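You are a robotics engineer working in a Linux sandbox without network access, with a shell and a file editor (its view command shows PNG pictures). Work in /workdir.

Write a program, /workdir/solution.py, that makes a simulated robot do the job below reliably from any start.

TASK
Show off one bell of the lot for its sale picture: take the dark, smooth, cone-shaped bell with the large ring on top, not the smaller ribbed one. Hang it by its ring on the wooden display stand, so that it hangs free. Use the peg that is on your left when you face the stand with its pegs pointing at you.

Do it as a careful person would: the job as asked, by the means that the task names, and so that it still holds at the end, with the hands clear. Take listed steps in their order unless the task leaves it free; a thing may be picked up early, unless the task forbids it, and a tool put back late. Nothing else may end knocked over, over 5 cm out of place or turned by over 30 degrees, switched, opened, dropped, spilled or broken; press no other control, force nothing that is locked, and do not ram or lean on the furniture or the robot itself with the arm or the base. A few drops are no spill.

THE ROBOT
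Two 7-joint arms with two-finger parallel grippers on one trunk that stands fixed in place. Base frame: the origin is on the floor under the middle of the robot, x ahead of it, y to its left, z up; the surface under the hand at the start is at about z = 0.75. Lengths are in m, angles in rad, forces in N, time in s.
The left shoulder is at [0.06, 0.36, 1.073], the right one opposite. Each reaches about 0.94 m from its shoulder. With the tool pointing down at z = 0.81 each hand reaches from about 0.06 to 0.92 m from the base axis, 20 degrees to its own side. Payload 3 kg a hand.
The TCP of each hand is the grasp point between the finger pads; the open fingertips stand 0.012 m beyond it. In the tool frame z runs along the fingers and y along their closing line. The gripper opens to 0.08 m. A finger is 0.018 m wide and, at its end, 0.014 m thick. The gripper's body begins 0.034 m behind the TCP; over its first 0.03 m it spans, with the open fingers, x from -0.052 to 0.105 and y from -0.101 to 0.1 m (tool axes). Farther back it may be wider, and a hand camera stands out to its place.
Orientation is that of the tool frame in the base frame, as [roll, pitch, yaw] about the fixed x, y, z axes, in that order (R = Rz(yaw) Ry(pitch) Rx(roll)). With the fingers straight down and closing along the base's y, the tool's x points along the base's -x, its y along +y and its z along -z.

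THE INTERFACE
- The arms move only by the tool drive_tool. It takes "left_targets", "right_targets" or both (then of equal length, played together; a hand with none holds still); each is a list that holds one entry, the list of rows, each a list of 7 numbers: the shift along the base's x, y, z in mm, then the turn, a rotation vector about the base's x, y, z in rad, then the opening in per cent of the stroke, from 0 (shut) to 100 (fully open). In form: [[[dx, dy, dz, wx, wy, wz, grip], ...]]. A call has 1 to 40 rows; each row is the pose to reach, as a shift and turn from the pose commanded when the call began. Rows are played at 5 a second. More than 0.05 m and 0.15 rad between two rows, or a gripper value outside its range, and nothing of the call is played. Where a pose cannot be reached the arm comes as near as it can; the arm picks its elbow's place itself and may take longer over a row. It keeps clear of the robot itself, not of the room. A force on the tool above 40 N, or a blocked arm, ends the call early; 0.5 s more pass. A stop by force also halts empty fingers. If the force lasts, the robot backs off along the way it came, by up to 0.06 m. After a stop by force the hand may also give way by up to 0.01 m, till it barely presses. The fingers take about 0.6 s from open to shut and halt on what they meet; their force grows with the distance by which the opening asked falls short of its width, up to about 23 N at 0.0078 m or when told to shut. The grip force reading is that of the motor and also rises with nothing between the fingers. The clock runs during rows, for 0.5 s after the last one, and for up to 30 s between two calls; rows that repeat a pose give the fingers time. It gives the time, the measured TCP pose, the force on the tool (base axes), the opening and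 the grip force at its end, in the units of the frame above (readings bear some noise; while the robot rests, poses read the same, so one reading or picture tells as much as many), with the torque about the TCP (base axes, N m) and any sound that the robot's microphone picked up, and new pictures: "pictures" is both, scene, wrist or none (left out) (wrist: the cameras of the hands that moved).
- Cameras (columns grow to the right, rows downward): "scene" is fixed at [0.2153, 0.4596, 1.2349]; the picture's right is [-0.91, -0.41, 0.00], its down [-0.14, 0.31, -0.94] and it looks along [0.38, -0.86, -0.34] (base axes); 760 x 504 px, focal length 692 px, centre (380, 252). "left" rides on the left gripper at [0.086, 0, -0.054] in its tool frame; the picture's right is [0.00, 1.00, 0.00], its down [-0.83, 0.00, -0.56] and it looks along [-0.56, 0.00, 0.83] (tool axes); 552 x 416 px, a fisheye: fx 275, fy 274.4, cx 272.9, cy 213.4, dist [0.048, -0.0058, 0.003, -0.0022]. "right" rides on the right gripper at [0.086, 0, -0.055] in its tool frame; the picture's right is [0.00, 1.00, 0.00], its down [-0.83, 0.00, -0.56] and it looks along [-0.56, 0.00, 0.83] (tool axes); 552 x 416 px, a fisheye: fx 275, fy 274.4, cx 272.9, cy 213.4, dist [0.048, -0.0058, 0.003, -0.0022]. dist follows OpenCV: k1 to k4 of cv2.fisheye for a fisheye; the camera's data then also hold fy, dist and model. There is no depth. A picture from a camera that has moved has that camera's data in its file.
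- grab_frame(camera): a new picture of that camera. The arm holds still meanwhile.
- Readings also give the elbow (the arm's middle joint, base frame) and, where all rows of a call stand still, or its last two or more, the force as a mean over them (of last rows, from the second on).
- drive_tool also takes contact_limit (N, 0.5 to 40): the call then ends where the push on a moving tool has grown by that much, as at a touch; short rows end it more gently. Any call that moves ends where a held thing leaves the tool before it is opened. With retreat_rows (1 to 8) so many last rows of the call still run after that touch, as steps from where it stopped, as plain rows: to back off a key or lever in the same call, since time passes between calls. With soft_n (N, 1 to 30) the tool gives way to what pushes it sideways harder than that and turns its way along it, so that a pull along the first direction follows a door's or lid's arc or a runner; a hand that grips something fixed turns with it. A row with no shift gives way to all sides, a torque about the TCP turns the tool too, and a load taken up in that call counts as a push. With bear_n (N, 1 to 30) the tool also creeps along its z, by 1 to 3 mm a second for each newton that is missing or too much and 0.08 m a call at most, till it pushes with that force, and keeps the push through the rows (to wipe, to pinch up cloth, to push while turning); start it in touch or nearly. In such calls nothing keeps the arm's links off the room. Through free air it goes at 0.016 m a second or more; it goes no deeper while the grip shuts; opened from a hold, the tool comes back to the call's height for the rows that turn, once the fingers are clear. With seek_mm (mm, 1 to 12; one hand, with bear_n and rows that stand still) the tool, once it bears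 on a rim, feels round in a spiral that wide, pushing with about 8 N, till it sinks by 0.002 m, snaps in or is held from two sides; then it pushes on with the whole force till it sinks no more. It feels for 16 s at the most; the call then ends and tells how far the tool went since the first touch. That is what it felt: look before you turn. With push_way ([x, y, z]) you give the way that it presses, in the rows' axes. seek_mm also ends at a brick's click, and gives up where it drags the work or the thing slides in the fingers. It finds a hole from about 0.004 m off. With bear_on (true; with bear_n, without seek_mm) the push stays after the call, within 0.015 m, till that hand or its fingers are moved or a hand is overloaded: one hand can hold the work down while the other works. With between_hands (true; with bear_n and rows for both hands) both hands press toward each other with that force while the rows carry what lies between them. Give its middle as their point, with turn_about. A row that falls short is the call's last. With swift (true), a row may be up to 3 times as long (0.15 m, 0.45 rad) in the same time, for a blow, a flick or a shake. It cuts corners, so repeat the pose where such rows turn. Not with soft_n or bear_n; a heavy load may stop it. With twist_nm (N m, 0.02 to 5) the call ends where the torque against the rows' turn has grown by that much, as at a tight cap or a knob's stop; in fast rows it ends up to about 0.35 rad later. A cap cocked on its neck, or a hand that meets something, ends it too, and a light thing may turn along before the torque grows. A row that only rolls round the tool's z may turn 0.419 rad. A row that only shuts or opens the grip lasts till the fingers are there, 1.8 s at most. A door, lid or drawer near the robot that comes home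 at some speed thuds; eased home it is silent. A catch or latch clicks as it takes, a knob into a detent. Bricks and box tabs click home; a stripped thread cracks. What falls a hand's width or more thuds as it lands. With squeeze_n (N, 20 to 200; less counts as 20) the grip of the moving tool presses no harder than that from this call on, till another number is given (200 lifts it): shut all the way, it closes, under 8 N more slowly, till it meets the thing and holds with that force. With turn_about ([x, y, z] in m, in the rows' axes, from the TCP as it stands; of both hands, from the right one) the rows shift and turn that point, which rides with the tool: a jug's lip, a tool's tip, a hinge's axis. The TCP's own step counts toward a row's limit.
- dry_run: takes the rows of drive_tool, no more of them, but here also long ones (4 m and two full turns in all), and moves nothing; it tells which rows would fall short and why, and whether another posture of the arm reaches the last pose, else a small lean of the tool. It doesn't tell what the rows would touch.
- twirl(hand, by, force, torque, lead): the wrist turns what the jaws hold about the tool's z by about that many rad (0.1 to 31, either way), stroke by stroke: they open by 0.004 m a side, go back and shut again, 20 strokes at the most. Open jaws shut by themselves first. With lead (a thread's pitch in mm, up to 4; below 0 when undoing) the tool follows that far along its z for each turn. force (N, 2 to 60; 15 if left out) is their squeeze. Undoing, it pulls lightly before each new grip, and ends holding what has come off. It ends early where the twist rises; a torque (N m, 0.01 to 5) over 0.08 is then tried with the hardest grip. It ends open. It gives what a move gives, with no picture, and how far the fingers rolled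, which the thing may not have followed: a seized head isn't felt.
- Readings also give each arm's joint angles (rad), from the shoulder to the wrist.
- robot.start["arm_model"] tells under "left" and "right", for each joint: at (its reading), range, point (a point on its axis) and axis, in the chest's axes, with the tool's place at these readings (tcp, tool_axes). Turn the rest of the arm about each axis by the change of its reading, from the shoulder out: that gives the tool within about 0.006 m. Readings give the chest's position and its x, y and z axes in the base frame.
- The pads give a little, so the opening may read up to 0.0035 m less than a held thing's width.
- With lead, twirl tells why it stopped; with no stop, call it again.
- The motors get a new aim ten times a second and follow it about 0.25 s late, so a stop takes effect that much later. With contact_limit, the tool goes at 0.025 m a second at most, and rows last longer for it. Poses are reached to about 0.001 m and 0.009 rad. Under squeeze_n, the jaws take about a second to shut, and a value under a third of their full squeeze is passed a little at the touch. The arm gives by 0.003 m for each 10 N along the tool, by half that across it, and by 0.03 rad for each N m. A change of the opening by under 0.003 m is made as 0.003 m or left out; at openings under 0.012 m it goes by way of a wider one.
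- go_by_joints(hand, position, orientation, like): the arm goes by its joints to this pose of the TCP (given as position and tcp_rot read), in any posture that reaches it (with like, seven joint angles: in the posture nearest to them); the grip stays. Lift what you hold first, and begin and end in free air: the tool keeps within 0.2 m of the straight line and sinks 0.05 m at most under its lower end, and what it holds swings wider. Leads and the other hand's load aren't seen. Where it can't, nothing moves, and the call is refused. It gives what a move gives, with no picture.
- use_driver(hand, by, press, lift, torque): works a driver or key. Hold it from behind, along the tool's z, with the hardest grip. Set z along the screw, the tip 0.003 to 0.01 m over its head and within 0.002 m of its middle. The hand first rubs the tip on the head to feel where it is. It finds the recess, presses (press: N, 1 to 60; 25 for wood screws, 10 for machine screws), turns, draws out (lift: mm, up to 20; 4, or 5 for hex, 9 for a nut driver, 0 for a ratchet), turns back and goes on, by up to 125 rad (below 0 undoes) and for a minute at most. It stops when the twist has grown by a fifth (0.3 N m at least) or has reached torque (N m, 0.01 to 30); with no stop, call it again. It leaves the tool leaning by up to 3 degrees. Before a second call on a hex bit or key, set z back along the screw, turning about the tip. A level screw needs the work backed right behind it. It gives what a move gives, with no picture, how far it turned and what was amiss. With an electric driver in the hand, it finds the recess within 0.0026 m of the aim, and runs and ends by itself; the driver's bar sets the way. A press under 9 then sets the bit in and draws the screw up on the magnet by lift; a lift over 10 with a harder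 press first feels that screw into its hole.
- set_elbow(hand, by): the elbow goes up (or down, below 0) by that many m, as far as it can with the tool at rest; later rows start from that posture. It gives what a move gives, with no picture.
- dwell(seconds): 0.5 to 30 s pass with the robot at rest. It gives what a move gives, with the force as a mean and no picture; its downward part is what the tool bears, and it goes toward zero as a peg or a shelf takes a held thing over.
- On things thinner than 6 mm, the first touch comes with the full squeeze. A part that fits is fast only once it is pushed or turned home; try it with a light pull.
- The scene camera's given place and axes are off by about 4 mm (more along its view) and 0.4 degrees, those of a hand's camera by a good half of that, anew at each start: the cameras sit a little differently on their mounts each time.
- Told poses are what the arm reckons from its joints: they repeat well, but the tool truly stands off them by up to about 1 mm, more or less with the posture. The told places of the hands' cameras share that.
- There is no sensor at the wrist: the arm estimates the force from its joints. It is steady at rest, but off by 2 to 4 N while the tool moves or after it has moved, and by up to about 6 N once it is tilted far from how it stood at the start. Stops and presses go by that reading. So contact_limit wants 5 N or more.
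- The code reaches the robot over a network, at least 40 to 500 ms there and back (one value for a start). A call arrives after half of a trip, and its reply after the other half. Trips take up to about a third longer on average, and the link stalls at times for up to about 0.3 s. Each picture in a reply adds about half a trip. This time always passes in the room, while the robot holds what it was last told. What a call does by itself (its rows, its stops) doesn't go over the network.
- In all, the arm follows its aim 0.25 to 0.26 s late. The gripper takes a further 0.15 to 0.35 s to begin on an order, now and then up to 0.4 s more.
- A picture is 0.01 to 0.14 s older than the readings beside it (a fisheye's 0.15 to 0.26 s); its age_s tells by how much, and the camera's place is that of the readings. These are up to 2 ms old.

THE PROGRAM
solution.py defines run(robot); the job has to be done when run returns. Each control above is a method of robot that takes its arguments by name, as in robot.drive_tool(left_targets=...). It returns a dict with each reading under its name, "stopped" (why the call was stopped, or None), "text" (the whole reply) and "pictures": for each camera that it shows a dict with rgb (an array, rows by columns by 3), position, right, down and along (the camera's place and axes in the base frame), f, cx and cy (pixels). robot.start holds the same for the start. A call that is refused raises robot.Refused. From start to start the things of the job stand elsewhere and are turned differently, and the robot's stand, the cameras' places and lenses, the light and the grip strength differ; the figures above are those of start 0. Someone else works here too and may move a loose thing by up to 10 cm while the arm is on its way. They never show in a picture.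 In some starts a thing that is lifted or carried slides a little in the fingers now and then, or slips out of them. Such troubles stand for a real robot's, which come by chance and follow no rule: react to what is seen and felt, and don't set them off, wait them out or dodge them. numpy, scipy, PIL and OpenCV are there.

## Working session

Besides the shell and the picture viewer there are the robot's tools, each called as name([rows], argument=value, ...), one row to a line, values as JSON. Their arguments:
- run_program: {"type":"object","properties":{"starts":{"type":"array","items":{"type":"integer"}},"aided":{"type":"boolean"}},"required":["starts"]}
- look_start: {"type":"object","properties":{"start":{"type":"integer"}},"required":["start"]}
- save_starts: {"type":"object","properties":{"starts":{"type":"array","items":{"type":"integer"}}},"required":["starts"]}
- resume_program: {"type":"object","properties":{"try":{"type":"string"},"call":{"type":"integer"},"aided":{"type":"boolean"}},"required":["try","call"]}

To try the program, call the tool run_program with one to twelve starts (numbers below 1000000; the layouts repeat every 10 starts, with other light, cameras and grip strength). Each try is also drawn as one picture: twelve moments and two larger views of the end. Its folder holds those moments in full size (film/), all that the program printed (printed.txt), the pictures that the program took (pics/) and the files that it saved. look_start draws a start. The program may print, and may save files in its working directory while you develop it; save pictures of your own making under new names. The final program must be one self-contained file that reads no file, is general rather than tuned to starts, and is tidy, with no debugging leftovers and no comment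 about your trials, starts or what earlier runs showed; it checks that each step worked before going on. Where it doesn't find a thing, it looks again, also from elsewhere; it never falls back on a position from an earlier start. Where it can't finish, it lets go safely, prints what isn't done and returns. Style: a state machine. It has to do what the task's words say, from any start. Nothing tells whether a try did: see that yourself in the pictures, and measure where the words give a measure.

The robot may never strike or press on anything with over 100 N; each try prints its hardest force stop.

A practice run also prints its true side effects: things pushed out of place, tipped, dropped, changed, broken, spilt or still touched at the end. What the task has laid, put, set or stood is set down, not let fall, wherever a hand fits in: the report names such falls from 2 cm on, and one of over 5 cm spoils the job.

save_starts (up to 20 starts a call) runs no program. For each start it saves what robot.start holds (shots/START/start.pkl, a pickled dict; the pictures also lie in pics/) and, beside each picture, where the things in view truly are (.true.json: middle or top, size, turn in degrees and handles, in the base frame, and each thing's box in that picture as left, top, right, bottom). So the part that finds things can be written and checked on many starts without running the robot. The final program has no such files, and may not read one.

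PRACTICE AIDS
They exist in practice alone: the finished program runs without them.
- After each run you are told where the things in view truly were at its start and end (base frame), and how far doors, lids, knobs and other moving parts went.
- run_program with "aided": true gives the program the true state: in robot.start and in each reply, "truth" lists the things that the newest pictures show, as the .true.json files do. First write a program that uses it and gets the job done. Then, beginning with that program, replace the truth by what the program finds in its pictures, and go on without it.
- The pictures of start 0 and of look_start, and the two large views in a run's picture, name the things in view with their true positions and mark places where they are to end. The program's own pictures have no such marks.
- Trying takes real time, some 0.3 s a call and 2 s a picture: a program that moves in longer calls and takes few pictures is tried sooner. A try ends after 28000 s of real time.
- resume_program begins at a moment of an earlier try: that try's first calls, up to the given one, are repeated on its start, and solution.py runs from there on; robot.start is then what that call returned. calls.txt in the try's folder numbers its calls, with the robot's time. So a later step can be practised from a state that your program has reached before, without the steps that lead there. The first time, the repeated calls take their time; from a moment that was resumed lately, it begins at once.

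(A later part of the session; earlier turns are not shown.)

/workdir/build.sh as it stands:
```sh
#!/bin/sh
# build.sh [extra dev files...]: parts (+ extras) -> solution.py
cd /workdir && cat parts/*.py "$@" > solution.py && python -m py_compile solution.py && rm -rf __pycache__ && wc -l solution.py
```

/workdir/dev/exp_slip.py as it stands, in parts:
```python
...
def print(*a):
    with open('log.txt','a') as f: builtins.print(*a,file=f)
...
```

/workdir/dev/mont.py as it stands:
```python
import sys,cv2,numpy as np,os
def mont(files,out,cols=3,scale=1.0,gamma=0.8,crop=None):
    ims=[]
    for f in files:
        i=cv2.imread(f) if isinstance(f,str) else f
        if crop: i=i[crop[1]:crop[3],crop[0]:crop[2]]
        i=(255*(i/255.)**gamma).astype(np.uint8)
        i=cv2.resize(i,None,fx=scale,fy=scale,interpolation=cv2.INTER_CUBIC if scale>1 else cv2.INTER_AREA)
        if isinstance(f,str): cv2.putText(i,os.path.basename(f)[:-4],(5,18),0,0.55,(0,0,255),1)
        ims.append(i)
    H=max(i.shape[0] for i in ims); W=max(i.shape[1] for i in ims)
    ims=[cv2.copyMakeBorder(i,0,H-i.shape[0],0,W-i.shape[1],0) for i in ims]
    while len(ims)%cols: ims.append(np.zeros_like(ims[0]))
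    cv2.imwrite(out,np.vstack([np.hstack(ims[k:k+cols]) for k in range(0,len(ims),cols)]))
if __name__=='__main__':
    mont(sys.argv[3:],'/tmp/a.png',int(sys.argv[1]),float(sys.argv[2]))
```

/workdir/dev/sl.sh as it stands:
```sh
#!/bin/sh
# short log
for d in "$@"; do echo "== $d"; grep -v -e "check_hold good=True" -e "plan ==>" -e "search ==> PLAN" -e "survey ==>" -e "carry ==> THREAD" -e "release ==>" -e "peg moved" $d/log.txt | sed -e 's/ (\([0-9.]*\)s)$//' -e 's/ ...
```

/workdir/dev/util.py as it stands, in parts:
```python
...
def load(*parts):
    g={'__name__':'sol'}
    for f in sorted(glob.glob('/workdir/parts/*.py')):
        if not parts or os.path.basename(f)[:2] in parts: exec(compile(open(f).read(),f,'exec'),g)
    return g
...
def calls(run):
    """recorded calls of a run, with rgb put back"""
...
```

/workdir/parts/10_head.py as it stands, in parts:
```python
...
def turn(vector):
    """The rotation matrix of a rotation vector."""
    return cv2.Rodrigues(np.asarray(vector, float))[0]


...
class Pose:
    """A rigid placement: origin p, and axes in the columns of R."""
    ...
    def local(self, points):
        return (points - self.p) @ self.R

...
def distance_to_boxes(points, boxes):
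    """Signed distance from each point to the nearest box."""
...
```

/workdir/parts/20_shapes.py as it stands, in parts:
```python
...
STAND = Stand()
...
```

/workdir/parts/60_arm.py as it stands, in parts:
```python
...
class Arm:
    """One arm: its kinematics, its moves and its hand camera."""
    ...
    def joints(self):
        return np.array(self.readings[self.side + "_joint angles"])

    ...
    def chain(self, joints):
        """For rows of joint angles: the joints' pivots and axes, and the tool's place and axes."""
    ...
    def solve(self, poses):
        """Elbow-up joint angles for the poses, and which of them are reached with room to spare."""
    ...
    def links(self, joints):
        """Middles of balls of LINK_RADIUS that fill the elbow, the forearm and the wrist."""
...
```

run_program(starts=[4,6,7,9,18,26], aided=true)

```text
start 4: the program ran to its end; ended at 154 s after 84 calls; force stops 0; side effects: none; picture: runs/012_start4/film.png
truly, at the start (base frame, m): ring top bell middle [0.895, 0.129, 0.774], turned -90.0 degrees; left peg of the display stand top [0.45, 0.034, 0.939], turned 41.0 degrees; small chain bell clapper middle [0.663, -0.134, 0.753], turned to 0.0 degrees (shut -26.0, open 26.0); brass turtle middle [0.583, 0.311, 0.757], turned -50.0 degrees; small chain bell middle [0.676, -0.131, 0.756], turned to -0.2 degrees (shut 0.0, open 360.0); medium chain bell clapper middle [0.736, -0.155, 0.754], turned to 0.0 degrees (shut -25.0, open 25.0); medium chain bell middle [0.75, -0.153, 0.757], turned to -1.3 degrees (shut 0.0, open 360.0); ball can lid middle [0.729, 0.535, 0.957], turned -55.0 degrees; mini cow bell clip jaw middle [0.772, -0.086, 0.793], turned to -0.0 degrees (shut 0.0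, open 32.0); bead chain middle [0.792, -0.227, 0.758], turned -90.0 degrees; large chain bell middle [0.783, -0.176, 0.759], turned to 0.3 degrees (shut 0.0, open 360.0); makeup brush middle [0.74, -0.37, 0.766], turned -10.0 degrees; mini cow bell clip middle [0.777, -0.085, 0.787], turned to -0.6 degrees (shut -55.0, open 55.0); display stand middle [0.487, 0.068, 0.849], turned 41.0 degrees; mini cow bell clip jaw middle [0.754, -0.049, 0.793], turned to -0.0 degrees (shut 0.0, open 32.0); large poly bag middle [0.563, 0.444, 0.752]
truly, at the end (base frame, m): ring top bell middle [0.449, 0.035, 0.922], turned 46.0 degrees; left peg of the display stand top [0.45, 0.034, 0.939], turned 41.0 degrees; postal scale tare button middle [0.494, -0.535, 0.769], slid to -0.0 (shut 0.0, open 0.002); ball can lid middle [0.729, 0.535, 0.957], turned -55.0 degrees; large poly bag middle [0.563, 0.444, 0.752]; postal scale middle [0.58, -0.48, 0.759], turned -90.0 degrees; tennis ball middle [0.73, 0.533, 0.918], turned -90.0 degrees; pen middle [0.515, -0.625, 0.755], turned -30.0 degrees; brass turtle middle [0.583, 0.311, 0.757], turned -50.0 degrees
truly, parts that move: small chain bell clapper turns from -26 (shut) to 26 (open) degrees: 0 at the start, 0 to 0 on the way, 0 at the end; small chain bell turns from 0 (shut) to 360 (open) degrees: -0.2 at the start, -0.2 to -0.2 on the way, -0.2 at the end; medium chain bell clapper turns from -25 (shut) to 25 (open) degrees: 0 at the start, 0 to 0 on the way, 0 at the end; medium chain bell turns from 0 (shut) to 360 (open) degrees: -1.3 at the start, -1.3 to -1.3 on the way, -1.3 at the end; mini cow bell clip jaw turns from 0 (shut) to 32 (open) degrees: -0 at the start, -0 to -0 on the way, -0 at the end; large chain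 bell turns from 0 (shut) to 360 (open) degrees: 0.3 at the start, 0.3 to 0.3 on the way, 0.3 at the end; mini cow bell clip turns from -55 (shut) to 55 (open) degrees: -0.6 at the start, -0.6 to -0.6 on the way, -0.6 at the end; mini cow bell clip jaw turns from 0 (shut) to 32 (open) degrees: -0 at the start, -0 to -0 on the way, -0 at the end
The bell hangs by its ring on the left peg.

start 6: the program ran to its end; ended at 695 s after 250 calls; force stops 0; side effects: none; picture: runs/012_start6/film.png
truly, at the start (base frame, m): ring top bell middle [0.77, 0.202, 0.774], turned -93.0 degrees; left peg of the display stand top [0.429, -0.057, 0.939], turned -43.0 degrees; display stand middle [0.467, -0.09, 0.849], turned -43.0 degrees; tiny string bell middle [0.613, 0.104, 0.761], turned to 0.1 degrees (shut 0.0, open 360.0); brass turtle middle [0.583, 0.311, 0.757], turned -50.0 degrees; small chain bell middle [0.676, -0.131, 0.756], turned to -0.2 degrees (shut 0.0, open 360.0); tiny chain bell middle [0.625, -0.033, 0.756], turned to 0.0 degrees (shut 0.0, open 360.0); small string bell middle [0.74, 0.165, 0.764], turned to -3.0 degrees (shut 0.0, open 360.0); postal scale middle [0.58, -0.48, 0.759], turned -90.0 degrees; postal scale tare button middle [0.494, -0.535, 0.769], slid to -0.0 (shut 0.0, open 0.002); medium chain bell middle [0.75, -0.153, 0.757], turned to -1.3 degrees (shut 0.0, open 360.0)
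truly, at the end (base frame, m): ring top bell middle [0.757, 0.016, 0.759], turned -138.0 degrees; left peg of the display stand top [0.429, -0.057, 0.939], turned -43.0 degrees; postal scale tare button middle [0.494, -0.535, 0.769], slid to -0.0 (shut 0.0, open 0.002); ball can lid middle [0.729, 0.535, 0.957], turned -55.0 degrees; large poly bag middle [0.563, 0.444, 0.752]; postal scale middle [0.58, -0.48, 0.759], turned -90.0 degrees; tennis ball middle [0.73, 0.533, 0.918], turned -90.0 degrees; pen middle [0.515, -0.625, 0.755], turned -30.0 degrees; brass turtle middle [0.583, 0.311, 0.757], turned -50.0 degrees
truly, parts that move: tiny string bell turns from 0 (shut) to 360 (open) degrees: 0.1 at the start, 0.1 to 0.1 on the way, 0.1 at the end; small chain bell turns from 0 (shut) to 360 (open) degrees: -0.2 at the start, -0.2 to 0.2 on the way, 0.2 at the end; tiny chain bell turns from 0 (shut) to 360 (open) degrees: 0 at the start, -0.7 to 1.6 on the way, -0.7 at the end; small string bell turns from 0 (shut) to 360 (open) degrees: -3 at the start, -3 to -3 on the way, -3 at the end; postal scale tare button slides from 0 (shut) to 2 (open) mm: -0 at the start, -0 to -0 on the way, -0 at the end; medium chain bell turns from 0 (shut) to 360 (open) degrees: -1.3 at the start, -1.3 to -1.3 on the way, -1.3 at the end; mini cow bell clip jaw turns from 0 (shut) to 32 (open) degrees: -0 at the start, -0 to -0 on the way, -0 at the end; mini cow bell clip turns from -55 (shut) to 55 (open) degrees: -0.6 at the start, -0.6 to -0.6 on the way, -0.6 at the end
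Not done: the bell does not hang on the left peg, because the hand cannot get at the bell.

start 7: the program ran to its end; ended at 114 s after 67 calls; force stops 0; side effects: none; picture: runs/012_start7/film.png
truly, at the start (base frame, m): ring top bell middle [0.843, 0.061, 0.774], turned 98.0 degrees; left peg of the display stand top [0.623, -0.074, 0.939], turned 104.0 degrees; postal scale tare button middle [0.644, -0.285, 0.769], slid to -0.0 (shut 0.0, open 0.002); pen middle [0.665, -0.375, 0.755], turned -30.0 degrees; display stand middle [0.609, -0.026, 0.849], turned 104.0 degrees; postal scale middle [0.73, -0.23, 0.759], turned -90.0 degrees
truly, at the end (base frame, m): ring top bell middle [0.621, -0.075, 0.921], turned -82.0 degrees; left peg of the display stand top [0.623, -0.074, 0.939], turned 104.0 degrees
truly, parts that move: postal scale tare button slides from 0 (shut) to 2 (open) mm: -0 at the start, -0 to -0 on the way, -0 at the end; small chain bell clapper turns from -26 (shut) to 26 (open) degrees: 0 at the start, 0 to 0 on the way, 0 at the end; small chain bell turns from 0 (shut) to 360 (open) degrees: -0.2 at the start, -0.2 to -0.2 on the way, -0.2 at the end; tiny chain bell turns from 0 (shut) to 360 (open) degrees: 0 at the start, 0 to 0 on the way, 0 at the end; medium chain bell clapper turns from -25 (shut) to 25 (open) degrees: 0 at the start, 0 to 0 on the way, 0 at the end; medium chain bell turns from 0 (shut) to 360 (open) degrees: -1.3 at the start, -1.3 to -1.3 on the way, -1.3 at the end; mini cow bell clip jaw turns from 0 (shut) to 32 (open) degrees: -0 at the start, -0 to -0 on the way, -0 at the end; large chain bell turns from 0 (shut) to 360 (open) degrees: 0.3 at the start, 0.3 to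 0.3 on the way, 0.3 at the end
The bell hangs by its ring on the left peg.

start 9: the program ran to its end; ended at 125 s after 63 calls; force stops 0; side effects: none; picture: runs/012_start9/film.png
truly, at the start (base frame, m): ring top bell middle [0.784, 0.141, 0.774], turned 107.0 degrees; left peg of the display stand top [0.587, 0.045, 0.939], turned -115.0 degrees; ball can lid middle [0.729, 0.535, 0.957], turned -55.0 degrees; tennis ball middle [0.73, 0.533, 0.918], turned -90.0 degrees; mini cow bell clip jaw middle [0.772, -0.086, 0.793], turned to -0.0 degrees (shut 0.0, open 32.0); small chain bell middle [0.676, -0.131, 0.756], turned to -0.2 degrees (shut 0.0, open 360.0); brass turtle middle [0.583, 0.311, 0.757], turned -50.0 degrees; mini cow bell clip middle [0.777, -0.085, 0.787], turned to -0.6 degrees (shut -55.0, open 55.0); mini cow bell clip jaw middle [0.754, -0.049, 0.793], turned to -0.0 degrees (shut 0.0, open 32.0); medium chain bell clapper middle [0.736, -0.155, 0.754], turned to 0.0 degrees (shut -25.0, open 25.0); medium chain bell middle [0.75, -0.153, 0.757], turned to -1.3 degrees (shut 0.0, open 360.0); mini cow bell clip middle [0.759, -0.048, 0.787], turned to -0.6 degrees (shut -55.0, open 55.0); large chain bell middle [0.783, -0.176, 0.759], turned to 0.3 degrees (shut 0.0, open 360.0); flower handle bell middle [0.819, -0.118, 0.804], turned -86.0 degrees; bead chain middle [0.792, -0.227, 0.758], turned -90.0 degrees; display stand middle [0.567, -0.001, 0.849], turned -115.0 degrees
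truly, at the end (base frame, m): ring top bell middle [0.581, 0.047, 0.923], turned 32.0 degrees; left peg of the display stand top [0.586, 0.045, 0.939], turned -109.0 degrees; postal scale tare button middle [0.494, -0.535, 0.769], slid to -0.0 (shut 0.0, open 0.002); ball can lid middle [0.729, 0.535, 0.957], turned -55.0 degrees; large poly bag middle [0.563, 0.444, 0.752]; postal scale middle [0.58, -0.48, 0.759], turned -90.0 degrees; tennis ball middle [0.73, 0.533, 0.918], turned -90.0 degrees; pen middle [0.515, -0.625, 0.755], turned -30.0 degrees; brass turtle middle [0.583, 0.311, 0.757], turned -50.0 degrees; brass fish middle [0.569, 0.612, 0.757], turned -70.0 degrees
truly, parts that move: mini cow bell clip jaw turns from 0 (shut) to 32 (open) degrees: -0 at the start, -0 to -0 on the way, -0 at the end; small chain bell turns from 0 (shut) to 360 (open) degrees: -0.2 at the start, -0.4 to -0.2 on the way, -0.4 at the end; mini cow bell clip turns from -55 (shut) to 55 (open) degrees: -0.6 at the start, -0.6 to -0.6 on the way, -0.6 at the end; mini cow bell clip jaw turns from 0 (shut) to 32 (open) degrees: -0 at the start, -0 to -0 on the way, -0 at the end; medium chain bell clapper turns from -25 (shut) to 25 (open) degrees: 0 at the start, 0 to 0 on the way, 0 at the end; medium chain bell turns from 0 (shut) to 360 (open) degrees: -1.3 at the start, -1.3 to -1.3 on the way, -1.3 at the end; mini cow bell clip turns from -55 (shut) to 55 (open) degrees: -0.6 at the start, -0.6 to -0.6 on the way, -0.6 at the end; large chain bell turns from 0 (shut) to 360 (open) degrees: 0.3 at the start, 0.3 to 0.3 on the way, 0.3 at the end
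The bell hangs by its ring on the left peg.

start 18: the program ran to its end; ended at 1119 s after 484 calls; force stops 0; side effects: cow bell was pushed out of place; picture: runs/012_start18/film.png
truly, at the start (base frame, m): ring top bell middle [0.701, 0.081, 0.774], turned -123.0 degrees; left peg of the display stand top [0.545, -0.069, 0.939], turned -107.0 degrees; ball can lid middle [0.729, 0.585, 0.957], turned -55.0 degrees; tennis ball middle [0.73, 0.583, 0.918], turned -90.0 degrees; display stand middle [0.532, -0.117, 0.849], turned -107.0 degrees; brass turtle middle [0.583, 0.361, 0.757], turned -50.0 degrees; postal scale middle [0.58, -0.43, 0.759], turned -90.0 degrees; small string bell middle [0.74, 0.215, 0.764], turned to -3.0 degrees (shut 0.0, open 360.0); small string bell clapper middle [0.728, 0.221, 0.756], turned to -5.7 degrees (shut -28.0, open 28.0); tiny string bell middle [0.613, 0.154, 0.761], turned to 0.1 degrees (shut 0.0, open 360.0); tennis ball can middle [0.729, 0.585, 0.854], turned -55.0 degrees; iron frog figurine middle [0.698, 0.49, 0.767], turned -120.0 degrees; tiny string bell clapper middle [0.6, 0.161, 0.755], turned to 0.1 degrees (shut -26.0, open 26.0); makeup brush middle [0.74, -0.32, 0.766], turned -10.0 degrees; large poly bag middle [0.563, 0.494, 0.752]; postal scale tare button middle [0.494, -0.485, 0.769], slid to -0.0 (shut 0.0, open 0.002)
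truly, at the end (base frame, m): ring top bell middle [0.547, -0.072, 0.922], turned -107.0 degrees; left peg of the display stand top [0.546, -0.072, 0.939], turned -107.0 degrees; postal scale tare button middle [0.494, -0.485, 0.769], slid to -0.0 (shut 0.0, open 0.002); pen middle [0.515, -0.575, 0.755], turned -30.0 degrees; postal scale middle [0.58, -0.43, 0.759], turned -90.0 degrees; large poly bag middle [0.563, 0.494, 0.752]; brass turtle middle [0.583, 0.361, 0.757], turned -50.0 degrees; tennis ball middle [0.73, 0.583, 0.918], turned -90.0 degrees
truly, parts that move: small string bell turns from 0 (shut) to 360 (open) degrees: -3 at the start, -3 to -3 on the way, -3 at the end; small string bell clapper turns from -28 (shut) to 28 (open) degrees: -5.7 at the start, -5.7 to -5.7 on the way, -5.7 at the end; tiny string bell turns from 0 (shut) to 360 (open) degrees: 0.1 at the start, 0.1 to 0.1 on the way, 0.1 at the end; tiny string bell clapper turns from -26 (shut) to 26 (open) degrees: 0.1 at the start, 0.1 to 0.1 on the way, 0.1 at the end; postal scale tare button slides from 0 (shut) to 2 (open) mm: -0 at the start, -0 to -0 on the way, -0 at the end; small chain bell turns from 0 (shut) to 360 (open) degrees: -0.2 at the start, -0.2 to -0.2 on the way, -0.2 at the end; medium chain bell clapper turns from -25 (shut) to 25 (open) degrees: 0 at the start, 0 to 0 on the way, 0 at the end; medium chain bell turns from 0 (shut) to 360 (open) degrees: -1.3 at the start, -1.3 to -1.3 on the way, -1.3 at the end
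The bell hangs by its ring on the left peg.

start 26: the program ran to its end; ended at 111 s after 67 calls; force stops 0; side effects: none; picture: runs/012_start26/film.png
truly, at the start (base frame, m): ring top bell middle [0.77, 0.202, 0.774], turned -93.0 degrees; left peg of the display stand top [0.429, -0.057, 0.939], turned -43.0 degrees; display stand middle [0.467, -0.09, 0.849], turned -43.0 degrees; small chain bell middle [0.676, -0.131, 0.756], turned to -0.2 degrees (shut 0.0, open 360.0); tiny string bell middle [0.613, 0.104, 0.761], turned to 0.1 degrees (shut 0.0, open 360.0); tiny string bell clapper middle [0.6, 0.111, 0.755], turned to 0.1 degrees (shut -26.0, open 26.0); tiny chain bell middle [0.625, -0.033, 0.756], turned to 0.0 degrees (shut 0.0, open 360.0); brass turtle middle [0.583, 0.311, 0.757], turned -50.0 degrees; mini cow bell clip jaw middle [0.772, -0.086, 0.793], turned to -0.0 degrees (shut 0.0, open 32.0); mini cow bell clip jaw middle [0.754, -0.049, 0.793], turned to -0.0 degrees (shut 0.0, open 32.0); medium chain bell middle [0.75, -0.153, 0.757], turned to -1.3 degrees (shut 0.0, open 360.0); mini cow bell clip middle [0.759, -0.048, 0.787], turned to -0.6 degrees (shut -55.0, open 55.0); large chain bell middle [0.783, -0.176, 0.759], turned to 0.3 degrees (shut 0.0, open 360.0); bead chain middle [0.792, -0.227, 0.758], turned -90.0 degrees; mini cow bell middle [0.775, -0.085, 0.762], turned -83.0 degrees; small string bell clapper middle [0.727, 0.171, 0.756], turned to -5.7 degrees (shut -28.0, open 28.0)
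truly, at the end (base frame, m): ring top bell middle [0.431, -0.056, 0.922], turned -54.0 degrees; left peg of the display stand top [0.43, -0.057, 0.939], turned -43.0 degrees; postal scale tare button middle [0.494, -0.535, 0.769], slid to -0.0 (shut 0.0, open 0.002); ball can lid middle [0.729, 0.535, 0.957], turned -55.0 degrees; large poly bag middle [0.563, 0.444, 0.752]; postal scale middle [0.58, -0.48, 0.759], turned -90.0 degrees; tennis ball middle [0.73, 0.533, 0.918], turned -90.0 degrees; pen middle [0.515, -0.625, 0.755], turned -30.0 degrees; brass turtle middle [0.583, 0.311, 0.757], turned -50.0 degrees; brass fish middle [0.569, 0.612, 0.757], turned -70.0 degrees
truly, parts that move: small chain bell turns from 0 (shut) to 360 (open) degrees: -0.2 at the start, -0.2 to -0.2 on the way, -0.2 at the end; tiny string bell turns from 0 (shut) to 360 (open) degrees: 0.1 at the start, 0.1 to 0.1 on the way, 0.1 at the end; tiny string bell clapper turns from -26 (shut) to 26 (open) degrees: 0.1 at the start, 0.1 to 0.1 on the way, 0.1 at the end; tiny chain bell turns from 0 (shut) to 360 (open) degrees: 0 at the start, 0 to 0 on the way, 0 at the end; mini cow bell clip jaw turns from 0 (shut) to 32 (open) degrees: -0 at the start, -0 to -0 on the way, -0 at the end; mini cow bell clip jaw turns from 0 (shut) to 32 (open) degrees: -0 at the start, -0 to -0 on the way, -0 at the end; medium chain bell turns from 0 (shut) to 360 (open) degrees: -1.3 at the start, -1.3 to -1.3 on the way, -1.3 at the end; mini cow bell clip turns from -55 (shut) to 55 (open) degrees: -0.6 at the start, -0.6 to -0.6 on the way, -0.6 at the end
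The bell hangs by its ring on the left peg.
```

```bash
cd /workdir && dev/sl.sh runs/012_start6 | head -40; tail -12 runs/012_start9/log.txt;  dev/sl.sh runs/012_start18 | grep -v -e "STOP" -e "take ==> CARRY"
```

```text
== runs/012_start6
[28] calibrate left stand [466.9 -90.3 750.1] tilt 0 mount [ 2.2 -1.9  3.7 -1.  -0.4 -0.9]
[34] inspect rough 0.88 -> 0.82 [0.91 0.79 0.67] [769.9 201.8 749.1] tilt 1
[34] grasp left RING_EDGES HANG cost 0.97 pick 0.96 pitch -5 roll -1 yaw 1 in [ 0.   -0.    0.07]
[41] setback the bell kept moving away
[41] take ==> SEARCH t=89 left w=0.0359 TRUE [0.757, 0.26, 0.774] y-93 t0
[53] inspect rough 0.96 -> 0.92 [0.92 0.98 0.83] [756.8 260.1 748.7] tilt 0
[53] grasp left RING_EDGES HANG cost 0.26 pick 0.26 pitch -0 roll -0 yaw -4 in [-0.   -0.    0.07]
[66] take ==> CARRY t=148 left w=0.0138 TRUE [0.757, 0.259, 0.843] y-93 t0
  [67] STOP stopped in row 19 (left hand): the held thing left the tool
[67] carry raised Dropped: the bell slipped out of the fingers
[69] recover ==> SEARCH t=157 left w=0.0359 TRUE [0.659, -0.012, 0.759] y81 t105
[81] inspect rough 0.97 -> 0.98 [0.97 1.   1.  ] [682.1 -12.5 764.7] tilt 105
[81] grasp right RIM LIE cost 2.28 pick 2.28 pitch -0 roll -0 yaw -1 in [0.   0.   0.07]
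[84] grasp right RIM LIE cost 2.28 pick 2.28 pitch -0 roll -0 yaw -1 in [0.   0.   0.07]
[93] grasp right RIM LIE cost 2.28 pick 2.28 pitch -0 roll -0 yaw -1 in [0.   0.   0.07]
[101] calibrate right stand [466.5 -89.4 750. ] tilt 0 mount [ 0.8  0.2  0.4  1.9  0.2 -0.3]
[115] take ==> SET_DOWN t=286 right w=0.0286 TRUE [0.659, -0.013, 0.829] y82 t105
  [116] STOP stopped in row 6 (right hand): the held thing left the tool
[116] set_down raised Dropped: the bell slipped out of the fingers
[118] recover ==> SEARCH t=293 right w=0.0359 TRUE [0.757, 0.016, 0.759] y-138 t106
[131] inspect rough 0.94 -> 0.88 [0.78 1.   1.  ] [774.1   1.8 764.1] tilt 105
[131] grasp None
[137] grasp None
[144] grasp None
[144] setback the hand cannot get at the bell
[157] inspect rough 0.91 -> 0.86 [0.75 1.   0.99] [774.    1.8 764.3] tilt 105
[157] grasp None
[163] grasp None
[170] grasp None
[170] setback the hand cannot get at the bell
[183] inspect rough 0.89 -> 0.89 [0.8  1.   0.99] [774.2   1.9 764.1] tilt 105
[183] grasp None
[189] grasp None
[196] grasp None
[196] setback the hand cannot get at the bell
[209] inspect rough 0.92 -> 0.90 [0.81 0.99 0.99] [774.1   1.9 763.9] tilt 105
[209] grasp None
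[215] grasp None
[222] grasp None
[47] take ==> CARRY t=94 left w=0.0135 TRUE [0.778, 0.167, 0.839] y107 t2 (0.3s)
[49] check_hold good=True ring [-1.8  0.4  3.9] rim [ 2.6 13.9 38.7] axis [-0.12 -0.36 -0.93] hole [-0.99  0.13  0.07] w 0.0135 peg -31.5 [ 0.6 -0.2 -2.1] (0.1s)
[49] carry ==> THREAD t=98 left w=0.0135 TRUE [0.534, 0.069, 0.928] y65 t1 (0.2s)
[51] check_hold good=True ring [-0.7  0.5  3.6] rim [ 3.1 13.8 38.5] axis [-0.1  -0.35 -0.93] hole [-0.99  0.14  0.06] w 0.0135 peg -23.9 [-0.4  0.1  0.8] (0.1s)
[53] check_hold good=True ring [-0.2  0.6  2.7] rim [ 3.3 13.7 37.8] axis [-0.09 -0.35 -0.93] hole [-0.99  0.15  0.04] w 0.0135 peg -13.9 [-0.5  0.   0.3] (0.1s)
[55] check_hold good=True ring [0.7 0.8 2.3] rim [ 3.4 13.6 37.5] axis [-0.07 -0.34 -0.94] hole [-0.99  0.14  0.02] w 0.0135 peg 5.2 [-0.4  0.1  0.7] (0.1s)
[57] check_hold good=False ring [0.7 0.8 2.3] rim [ 3.4 13.6 37.5] axis [-0.07 -0.34 -0.94] hole [-0.99  0.14  0.02] w 0.0073 peg 15.5 [0.1 0.1 0.6] (0.1s)
[57] thread ==> RELEASE t=108 left w=0.0073 TRUE [0.574, 0.046, 0.925] y124 t17 (0.4s)
[60] release ==> VERIFY t=115 left w=0.0362 TRUE [0.581, 0.047, 0.923] y32 t1 (0.0s)
[62] hanging_bell 0.97 [0.97 0.96 0.95] depth 18.5 miss [ 1.2 -0.2 -2.3] (0.0s)
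[62] verify ==> DONE t=118 left w=0.0362 TRUE [0.581, 0.047, 0.923] y32 t1 (0.1s)
[63] finish DONE (0.0s)
== runs/012_start18
[26] calibrate left stand [ 531.8 -117.2  750. ] tilt 0 mount [-1.  -0.4 -1.2  1.7  3.5 -0.5]
[32] inspect rough 0.84 -> 0.94 [0.92 1.   0.89] [700.9  80.4 749. ] tilt 0
[32] grasp left RING_EDGES HANG cost 0.25 pick 0.25 pitch 0 roll 0 yaw 148 in [-0.   -0.    0.07]
[37] setback the bell kept moving away
[37] take ==> SEARCH t=66 left w=0.0360 TRUE [0.68, -0.014, 0.774] y-122 t0
[51] inspect rough 0.98 -> 0.98 [0.96 1.   0.98] [679.7 -14.5 749.1] tilt 0
[51] grasp right RING_EDGES HANG cost 0.46 pick 0.43 pitch -5 roll 12 yaw -32 in [0.01 0.01 0.07]
[59] calibrate right stand [ 531.6 -117.4  750. ] tilt 0 mount [-0.4 -0.3  1.2 -1.8 -1.  -0.3]
[73] take raised Dropped: the bell slipped out of the fingers
[75] recover ==> SEARCH t=158 right w=0.0360 TRUE [0.709, 0.052, 0.758] y127 t107
[88] inspect rough 0.99 -> 0.97 [0.93 1.   1.  ] [690.   37.3 763.9] tilt 106
[88] grasp left RIM LIE cost 3.12 pick 3.12 pitch -18 roll -0 yaw -144 in [0.   0.   0.07]
[94] grasp left RIM LIE cost 3.24 pick 3.24 pitch -18 roll -0 yaw -144 in [0.   0.   0.07]
[102] grasp left RIM LIE cost 3.02 pick 3.02 pitch -18 roll -0 yaw -144 in [0.   0.   0.07]
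[117] take ==> SET_DOWN t=270 left w=0.0288 TRUE [0.709, 0.051, 0.828] y125 t107
[124] set_down ==> SEARCH t=283 left w=0.0456 TRUE [0.45, 0.172, 0.758] y126 t107
[137] inspect rough 0.89 -> 0.96 [0.93 1.   1.  ] [431.  158.  763.6] tilt 106
[137] grasp left RIM STAND cost 0.81 pick 0.81 pitch 24 roll -0 yaw -144 in [0.   0.   0.07]
[150] take ==> SET_DOWN t=333 left w=0.0288 TRUE [0.449, 0.172, 0.828] y128 t107
[155] set_down ==> SEARCH t=342 left w=0.0456 TRUE [0.424, 0.154, 0.774] y128 t0
[168] inspect rough 0.90 -> 0.98 [0.97 1.   0.98] [424.1 153.7 749.2] tilt 0
[168] grasp left RING_EDGES HANG cost 0.00 pick 0.00 pitch -0 roll -0 yaw 38 in [ 0.   -0.    0.07]
[183] carry raised Dropped: the bell slipped out of the fingers
[185] recover ==> SEARCH t=404 left w=0.0360 TRUE [0.699, 0.027, 0.758] y-73 t107
[197] inspect rough 0.92 -> 0.98 [0.96 1.   0.99] [721.1  33.1 764. ] tilt 107
[197] grasp left RIM STAND cost 2.07 pick 2.07 pitch 24 roll -0 yaw 17 in [0.   0.   0.07]
[202] grasp left RIM STAND cost 1.51 pick 1.51 pitch 21 roll -0 yaw 17 in [0.   0.   0.07]
[208] take raised Blocked: stopped in row 3 (left hand): the arm was blocked
[208] setback stopped in row 3 (left hand): the arm was blocked
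[211] recover ==> SEARCH t=466 left w=0.0460 TRUE [0.699, 0.027, 0.758] y-73 t107
[223] inspect rough 0.96 -> 0.98 [0.96 1.   1.  ] [721.1  33.  763.8] tilt 107
[223] grasp left RIM LIE cost 2.39 pick 2.39 pitch -21 roll -0 yaw -163 in [0.   0.   0.07]
[228] grasp left RIM LIE cost 2.37 pick 2.37 pitch -21 roll -0 yaw -163 in [0.   0.   0.07]
[237] grasp left RIM LIE cost 2.37 pick 2.37 pitch -21 roll -0 yaw -163 in [0.   0.   0.07]
[250] take raised Dropped: the bell slipped out of the fingers
[252] recover ==> SEARCH t=551 left w=0.0360 TRUE [0.742, 0.032, 0.759] y-99 t105
[266] inspect rough 0.87 -> 0.95 [0.94 0.95 0.95] [718.6  32.  763.8] tilt 104
[266] grasp left RIM LIE cost 2.53 pick 2.53 pitch -18 roll -0 yaw 180 in [0.   0.   0.07]
[271] grasp left RIM LIE cost 2.65 pick 2.65 pitch -21 roll -0 yaw 180 in [0.   0.   0.07]
[280] grasp left RIM LIE cost 2.65 pick 2.65 pitch -21 roll -0 yaw 180 in [0.   0.   0.07]
[291] take raised Dropped: the bell slipped out of the fingers
[294] recover ==> SEARCH t=645 left w=0.0360 TRUE [0.749, 0.013, 0.758] y180 t107
[308] inspect rough 0.83 -> 0.84 [0.9  0.86 0.71] [749.5  35.7 763.4] tilt 106
[308] grasp right RIM LIE cost 2.86 pick 2.86 pitch 3 roll -0 yaw 90 in [-0.   -0.01  0.15]
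[313] grasp right RIM LIE cost 2.78 pick 2.78 pitch 3 roll -0 yaw 90 in [-0.   -0.01  0.15]
[322] grasp right RIM LIE cost 2.90 pick 2.90 pitch 6 roll -0 yaw 90 in [0.   0.   0.07]
[333] setback the bell kept moving away
[333] take ==> SEARCH t=810 right w=0.0460 TRUE [0.749, 0.013, 0.758] y180 t107
[345] inspect rough 0.87 -> 0.95 [0.9  1.   0.99] [749.1  35.6 764.3] tilt 107
[345] grasp left RIM LIE cost 2.75 pick 2.75 pitch 3 roll -0 yaw -90 in [0.   0.   0.07]
[351] grasp left RIM LIE cost 2.75 pick 2.75 pitch 3 roll -0 yaw -90 in [0.   0.   0.07]
[357] grasp left RIM LIE cost 2.75 pick 2.75 pitch 3 roll -0 yaw -90 in [0.   0.   0.07]
[371] take ==> SET_DOWN t=906 left w=0.0288 TRUE [0.749, 0.012, 0.828] y179 t107
[372] set_down raised Dropped: the bell slipped out of the fingers
[374] recover ==> SEARCH t=913 left w=0.0360 TRUE [0.572, 0.074, 0.758] y-132 t107
[387] inspect rough 0.93 -> 0.97 [0.94 1.   1.  ] [554.8  89.6 763.8] tilt 106
[387] grasp left RIM STAND cost 1.18 pick 1.18 pitch 15 roll -0 yaw 138 in [0.   0.   0.07]
[401] take ==> SET_DOWN t=964 left w=0.0288 TRUE [0.571, 0.075, 0.827] y-134 t107
[403] set_down raised Dropped: the bell slipped out of the fingers
[405] recover ==> SEARCH t=975 left w=0.0360 TRUE [0.458, 0.196, 0.758] y-47 t107
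[418] inspect rough 0.93 -> 0.96 [0.92 1.   1.  ] [441.2 179.8 763.9] tilt 106
[418] grasp left RIM STAND cost 0.81 pick 0.81 pitch 24 roll -0 yaw -137 in [0.   0.   0.07]
[431] take ==> SET_DOWN t=1022 left w=0.0288 TRUE [0.458, 0.195, 0.828] y-46 t107
[438] set_down ==> SEARCH t=1033 left w=0.0456 TRUE [0.426, 0.154, 0.774] y-24 t0
[451] inspect rough 0.91 -> 0.99 [0.98 1.   1.  ] [425.7 153.9 748.9] tilt 0
[451] grasp left RING_EDGES HANG cost 0.00 pick 0.00 pitch -0 roll -0 yaw 65 in [ 0.   -0.    0.07]
[478] thread ==> RELEASE t=1104 left w=0.0140 TRUE [0.547, -0.072, 0.922] y-107 t1
[483] hanging_bell 1.00 [0.99 1.   1.  ] depth 25.1 miss [ 0.2 -0.2 -2.3]
[483] verify ==> DONE t=1112 left w=0.0360 TRUE [0.547, -0.072, 0.922] y-107 t1
[484] finish DONE
```

```bash
cd /workdir && cat > dev/moved.py <<'E'
import sys; sys.path.insert(0,'/workdir/dev')
from util import *
for run in sys.argv[1:]:
    C=pickle.load(open(f'/workdir/runs/{run}/calls.pkl','rb')); known={}
    for k,(n,kw,r) in enumerate(C):
        if isinstance(r,tuple): continue
        for t in r.get('truth',[]) or []:
            nm=t['name']
            if 'centre' not in t or nm=='ring top bell' or 'clapper' in nm or 'jaw' in nm: continue
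            c=np.array(t['centre']); L=known.setdefault(nm,[])
            d=[np.linalg.norm(c-o[0]) for o in L]
            if L and min(d)<.003: L[int(np.argmin(d))][1]=k; continue
            if L and not (nm.startswith('mini cow') and len(L)<2 and min(d)>.03 and k<40): print(run,nm,'last seen',L[int(np.argmin(d))],'now',k,c,t.get('yaw'),t.get('tilt'))
            L.append([c,k])
E
python dev/moved.py 012_start18 012_start6 012_start9 011_start3; sed -n '/^\[197\] inspect/,/^\[211\]/p;/^\[322\] grasp/,/^\[333\] take/p' runs/012_start18/log.txt
```

```text
012_start18 tennis ball last seen [array([0.73 , 0.583, 0.918]), 4] now 14 [0.73  0.583 0.786] -90.0 0
012_start18 tennis ball last seen [array([0.73 , 0.583, 0.786]), 15] now 16 [0.728 0.587 0.852] -90.0 0
012_start18 display stand last seen [array([ 0.532, -0.117,  0.849]), 200] now 224 [ 0.533 -0.12   0.849] -107.0 0
012_start18 ribbed bell last seen [array([0.755, 0.047, 0.766]), 249] now 250 [0.763 0.051 0.766] -51.0 0
012_start18 mini cow bell clip last seen [array([0.759, 0.002, 0.787]), 290] now 291 [ 0.748 -0.021  0.784] None None
012_start18 mini cow bell last seen [array([ 0.775, -0.035,  0.762]), 290] now 291 [ 0.753 -0.029  0.762] -41.0 0
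012_start18 mini cow bell clip last seen [array([ 0.777, -0.035,  0.787]), 290] now 291 [ 0.779 -0.041  0.787] None None
012_start18 mini cow bell last seen [array([ 0.775, -0.035,  0.762]), 290] now 291 [ 0.779 -0.044  0.762] -68.0 0
012_start6 tennis ball last seen [array([0.73 , 0.533, 0.918]), 16] now 16 [0.73  0.533 0.786] -90.0 0
012_start6 tennis ball last seen [array([0.73 , 0.533, 0.786]), 17] now 18 [0.728 0.537 0.852] -90.0 0
012_start9 tennis ball last seen [array([0.73 , 0.533, 0.918]), 9] now 16 [0.73  0.533 0.786] -90.0 0
012_start9 tennis ball last seen [array([0.73 , 0.533, 0.786]), 17] now 18 [0.728 0.537 0.852] -90.0 0
012_start9 display stand last seen [array([ 0.567, -0.001,  0.849]), 55] now 56 [ 0.571 -0.003  0.849] -109.0 0
012_start9 tiny chain bell last seen [array([ 0.625, -0.033,  0.756]), 55] now 56 [ 0.63  -0.031  0.756] None None
011_start3 tennis ball last seen [array([0.73 , 0.533, 0.918]), 15] now 15 [0.73  0.533 0.786] -90.0 0
011_start3 tennis ball last seen [array([0.73 , 0.533, 0.786]), 16] now 17 [0.728 0.537 0.852] -90.0 0
[197] inspect rough 0.92 -> 0.98 [0.96 1.   0.99] [721.1  33.1 764. ] tilt 107 (0.4s)
[197] search ==> PLAN t=429 left w=0.0360 TRUE [0.699, 0.027, 0.758] y-73 t107 (2.1s)
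[197] grasp left RIM STAND cost 2.07 pick 2.07 pitch 24 roll -0 yaw 17 in [0.   0.   0.07] (4.0s)
[202] grasp left RIM STAND cost 1.51 pick 1.51 pitch 21 roll -0 yaw 17 in [0.   0.   0.07] (0.8s)
[202] plan ==> GRASP t=445 left w=0.0360 TRUE [0.699, 0.027, 0.758] y-73 t107 (10.0s)
  [208] STOP stopped in row 3 (left hand): the arm was blocked; the commanded pose is now the measured one
[208] take raised Blocked: stopped in row 3 (left hand): the arm was blocked; the commanded pose is now the measured one
[208] setback stopped in row 3 (left hand): the arm was blocked; the commanded pose is now the measured one (0.0s)
[211] recover ==> SEARCH t=466 left w=0.0460 TRUE [0.699, 0.027, 0.758] y-73 t107 (0.0s)
[322] grasp right RIM LIE cost 2.90 pick 2.90 pitch 6 roll -0 yaw 90 in [0.   0.   0.07] (17.9s)
[322] plan ==> GRASP t=763 left w=0.0360 TRUE [0.749, 0.013, 0.758] y180 t107 (79.0s)
[333] setback the bell kept moving away (0.0s)
[333] take ==> SEARCH t=810 right w=0.0460 TRUE [0.749, 0.013, 0.758] y180 t107 (0.3s)
```

```bash
cd /workdir && python - <<'E'
import sys; sys.path.insert(0,'dev')
from util import *
np.set_printoptions(precision=3,suppress=True,linewidth=200)
C=calls('012_start18')
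for k in list(range(200,213)):
    n,kw,r=C[k]
    t=[t for t in r.get('truth',[]) or [] if t['name'] in('display stand',)]
    print(k,n,r.get('left_position'),r.get('left_tcp_rot'),r.get('left_force'),r.get('left_joint angles'),r.get('stopped'),[(x['centre'],x['yaw']) for x in t])
print(C[208][1]); print(C[208][2]['text'][:300])
fs=[C[k][2]['pictures']['left']['file'] for k in (205,207)]+[C[k][2]['pictures']['right']['file'] for k in range(326,334) if 'right' in C[k][2].get('pictures',{})]
mont(fs,'/tmp/a.png',3,0.8)
E
```

```text
200 grab_frame None None None None None [([0.532, -0.117, 0.849], -107.0)]
201 drive_tool [0.7384, 0.1366, 1.0002] [-3.138, -0.606, -0.462] [-1.9, 0.8, -0.5] [-0.058, 0.415, 0.379, 1.969, -0.161, 0.192, -3.21] None []
202 grab_frame None None None None None []
203 drive_tool [0.7286, 0.249, 0.9876] [2.681, -0.035, 1.278] [-1.3, -0.7, -0.2] [0.154, 0.318, 0.012, 2.039, 0.07, 0.325, -1.768] None []
204 drive_tool [0.717, 0.0826, 0.9154] [3.018, 0.358, 2.981] [-1.8, 0.1, -0.7] [0.911, 0.634, -0.534, 1.799, 0.148, 0.483, 0.251] None []
205 drive_tool [0.7151, 0.0322, 0.8366] [3.14, 0.373, -2.853] [-1.8, -1.2, -1.3] [1.002, 0.88, -0.581, 1.646, 0.29, 0.49, 0.705] None []
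206 drive_tool [0.7146, 0.0317, 0.8375] [-3.142, 0.365, -2.854] [-1.3, -1.3, -1.2] [0.997, 0.876, -0.576, 1.642, 0.291, 0.501, 0.7] None []
207 grab_frame None None None None None []
208 drive_tool [0.7163, 0.03, 0.8277] [-3.136, 0.368, -2.85] [-3.1, -1.1, -0.3] [0.988, 0.897, -0.564, 1.628, 0.297, 0.487, 0.703] stopped in row 3 (left hand): the arm was blocked; the commanded pose is now the measured one []
209 dwell [0.7165, 0.03, 0.8278] [-3.136, 0.368, -2.85] [-2.9, -0.9, -0.5] [0.988, 0.897, -0.564, 1.628, 0.297, 0.487, 0.703] None []
210 drive_tool [0.7165, 0.03, 0.8278] [-3.136, 0.368, -2.85] [-2.9, -0.9, -0.3] [0.988, 0.897, -0.564, 1.628, 0.297, 0.485, 0.703] None []
211 drive_tool [0.7149, 0.0311, 0.8373] [-3.136, 0.368, -2.85] [-1.6, -1.6, 0.4] [0.997, 0.874, -0.572, 1.644, 0.291, 0.492, 0.703] None []
212 drive_tool [0.6777, 0.0085, 1.0401] [3.136, 0.0, -2.597] [-2.2, -1.3, -1.4] [0.935, 0.616, -0.576, 1.361, 0.333, 1.265, 0.888] None []
{'left_targets': [[[-0.010110405318397575, -0.08843963721416603, -8.098246385564112, 1.4101609935292737e-05, -0.0003125513993949262, 0.000688095795393996, 57.49999999999999], [-0.02022081063679515, -0.176879274428339, -16.196492771128224, 2.80448005559122e-05, -0.0006252801118151788, 0.0013761148630879233, 57.49999999999999], [-0.030331215955192725, -0.26531891164250504, -24.294739156692447, 4.1829522281360286e-05, -0.0009381860711346175, 0.0020640571459494368, 57.49999999999999], [-0.0404416212735903, -0.353758548856678, -32.39298554225656, 5.545572433653763e-05, -0.0012512692071845485, 0.00275192258684848, 57.49999999999999], [-0.050552026591987875, -0.44219818607084405, -40.49123192782067, 6.892335595126445e-05, -0.0015645294497907422, 0.0034397111286573225, 57.49999999999999], [-0.050552026591987875, -0.44219818607084405,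 -40.49123192782067, 6.892335595126445e-05, -0.0015645294497907422, 0.0034397111286573225, 57.49999999999999]]], 'contact_limit': 10}
time_s: 462.1
left_position: [0.7163, 0.03, 0.8277]
left_tcp_rot: [-3.136, 0.368, -2.85]
left_force: [-3.1, -1.1, -0.3]
left_wrist_torque: [0.1, -0.42, 0.0]
left_grip_width: 0.046
left_grip_force: 0.1
left_joint angles: [0.988, 0.897, -0.564, 1.628, 0.297, 0.487, 0.703]
left_elbow: [0.257, 0.142, 1.Traceback (most recent call last):
  File "<stdin>", line 10, in <module>
KeyError: 'left'
```

View /tmp/a.png

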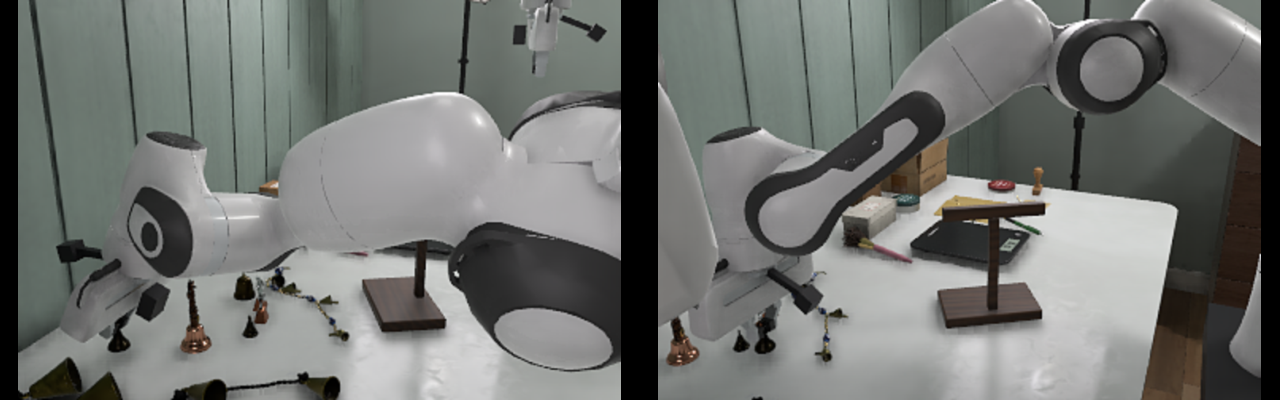

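```bash
cd /workdir && cat > /tmp/t6.py <<'E'
import sys; sys.path.insert(0,'dev')
from util import *
g=load(); globals().update({k:v for k,v in g.items() if not k.startswith('__')})
np.set_printoptions(precision=3,suppress=True,linewidth=200)
C=calls('012_start18'); R=dict(C[0][2]); arms={s:Arm(None,s,R) for s in('left','right')}
st=Pose([.532,-.117,.75],turn(math.radians(-107)*Z))
for k,(n,kw,r) in enumerate(C):
    if n=='grab_frame' or isinstance(r,tuple): continue
    R.update(r)
    for s,a in arms.items():
        if s+'_targets' not in kw: continue
        j=a.joints[None]; js=a.solve([a.pose])[0]
        gap=lambda j: distance_to_boxes(st.local(a.links(j)[0]),STAND.SOLIDS).min()-.055
        el=a.chain(np.vstack([j,js]))[0][:,3]
        if k in(204,205,208) or k%25==0: print(k,s,j[0],js[0],'gap %.3f canon %.3f'%(gap(j),gap(js)),'elbow',el[0],el[0]-el[1])
print(sum(n=='set_elbow' for n,_,_ in C))
fs=[C[k][2]['pictures']['right']['file'] for k in range(326,334) if 'right' in C[k][2].get('pictures',{})]
mont(fs,'/tmp/a.png',3,0.8)
E
python /tmp/t6.py
```

```text
25 left [ 0.543  0.386  0.391  1.66  -0.161  1.129  1.482] [ 0.88   0.36  -0.001  1.66  -0.002  1.123  1.385] gap 0.247 canon 0.248 elbow [0.206 0.235 1.337] [ 0.026  0.02  -0.003]
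50 left [-0.019  0.906  0.785  1.412 -0.674  1.098 -1.161] [ 0.543  0.725  0.     1.446  0.001  0.965 -1.497] gap 0.112 canon 0.105 elbow [0.346 0.307 1.222] [ 0.054  0.087 -0.033]
75 right [ 0.476  0.963  0.079  1.096 -0.084  1.316  1.127] [ 0.527  0.964 -0.006  1.094 -0.013  1.313  1.097] gap 0.094 canon 0.093 elbow [ 0.329 -0.214  1.186] [ 0.004 -0.008  0.001]
100 right [ 0.546  0.634  0.086  1.497 -0.058  1.012  0.887] [0.612 0.632 0.    1.497 0.001 1.012 0.853] gap 0.147 canon 0.148 elbow [ 0.273 -0.222  1.279] [ 0.006 -0.008 -0.   ]
125 left [-0.222 -0.342  0.866  2.714  0.18   0.602 -0.422] [ 0.613 -0.23  -0.031  2.709 -0.284  0.616 -0.088] gap 0.257 canon 0.257 elbow [0.02  0.287 1.389] [-0.049 -0.071 -0.011]
150 left [-0.489  0.318  0.84   2.499  0.187  0.667 -2.314] [ 0.26   0.213  0.129  2.481  0.505  0.734 -2.541] gap 0.224 canon 0.201 elbow [0.222 0.377 1.356] [ 0.023  0.065 -0.009]
175 left [ 0.944  0.276 -0.351  2.639  0.349  0.26   0.932] [ 0.523  0.252 -0.007  2.649 -0.017  0.242  1.198] gap 0.186 canon 0.186 elbow [0.177 0.247 1.356] [-0.021 -0.035 -0.002]
204 left [ 0.911  0.634 -0.534  1.799  0.148  0.483  0.251] [ 0.552  0.562 -0.149  1.793 -0.289  0.499  0.534] gap 0.093 canon 0.114 elbow [0.243 0.193 1.286] [-0.026 -0.053 -0.011]
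205 left [ 1.002  0.88  -0.581  1.646  0.29   0.49   0.705] [ 0.646  0.774 -0.184  1.643 -0.304  0.496  1.071] gap 0.006 canon 0.036 elbow [0.253 0.142 1.221] [-0.039 -0.062 -0.021]
208 left [ 0.988  0.897 -0.564  1.628  0.297  0.487  0.703] [ 0.643  0.796 -0.181  1.629 -0.292  0.485  1.067] gap -0.001 canon 0.031 elbow [0.257 0.142 1.216] [-0.038 -0.061 -0.02 ]
225 left [ 0.531  0.387  0.049  1.953 -0.38   0.22  -2.686] [ 0.697  0.387 -0.114  1.965 -0.194  0.202 -2.819] gap 0.143 canon 0.140 elbow [0.227 0.258 1.335] [ 0.011  0.015 -0.   ]
250 left [ 0.613  0.777 -0.148  1.63  -0.323  0.506 -2.072] [ 0.636  0.779 -0.175  1.633 -0.289  0.5   -2.091] gap 0.036 canon 0.034 elbow [0.296 0.209 1.241] [0.002 0.004 0.   ]
300 left [ 0.63   0.562 -0.307  1.374  0.178  1.237 -1.148] [ 0.399  0.543  0.002  1.375  0.005  1.229 -1.058] gap 0.258 canon 0.261 elbow [0.265 0.242 1.299] [-0.011 -0.027 -0.002]
325 right [ 0.497  1.084  0.005  0.977  0.101  1.033 -1.117] [ 0.48   1.085  0.037  0.974  0.07   1.034 -1.105] gap 0.069 canon 0.069 elbow [ 0.339 -0.208  1.148] [-0.001  0.002  0.   ]
350 right [ 0.379  0.567  0.291  1.688 -0.576  0.349 -2.594] [ 0.72   0.542 -0.082  1.718 -0.133  0.289 -2.882] gap 0.128 canon 0.131 elbow [ 0.271 -0.251  1.297] [ 0.031 -0.039 -0.004]
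375 left [ 0.801  0.028 -0.26   2.26  -0.014  0.859  0.661] [ 0.548  0.028 -0.006  2.26  -0.024  0.859  0.668] gap 0.237 canon 0.237 elbow [0.137 0.311 1.387] [-0.001 -0.002  0.   ]
450 left [ 2.236  0.471 -1.635  2.609  0.757  0.716 -2.042] [ 0.515 -0.06  -0.001  2.659 -0.005  0.541 -1.497] gap 0.224 canon 0.229 elbow [0.039 0.2   1.357] [-0.076 -0.129 -0.036]
0
```

View /tmp/a.png

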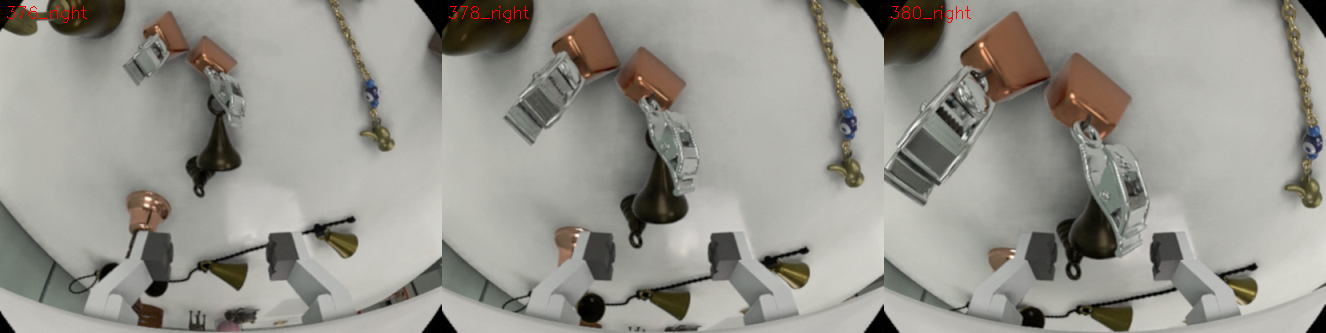

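```bash
cd /workdir && cat > dev/exp_elbow.py <<'E'

def run(robot):
    r=robot.start
    print(r['time_s'],r['left_joint angles'],r['left_elbow'],r['left_position'], 'arm_model' in r)
    for by in (0.021,0.1,0.1):
        r=robot.set_elbow(hand='left',by=by)
        print(by,r['time_s'],r['left_joint angles'],r['left_elbow'],r['left_position'],r['stopped'],r['text'][:0], [l for l in r['text'].split('\n') if ':' not in l or 'elbow' in l][-2:])
E
./build.sh dev/exp_elbow.py; head -5 runs/012_start18/calls.txt | cut -c1-200; sed -n 203,208p runs/012_start18/calls.txt | cut -c1-120
```

```text
1627 solution.py
1 2.4 s drive_tool
2 3.4 s drive_tool
3 5.6 s drive_tool
4 6.6 s drive_tool
5 7.6 s drive_tool
203 453.5 s drive_tool
204 457.5 s drive_tool
205 459.5 s drive_tool
206 460.5 s drive_tool
207 460.6 s grab_frame
208 462.1 s drive_tool
```

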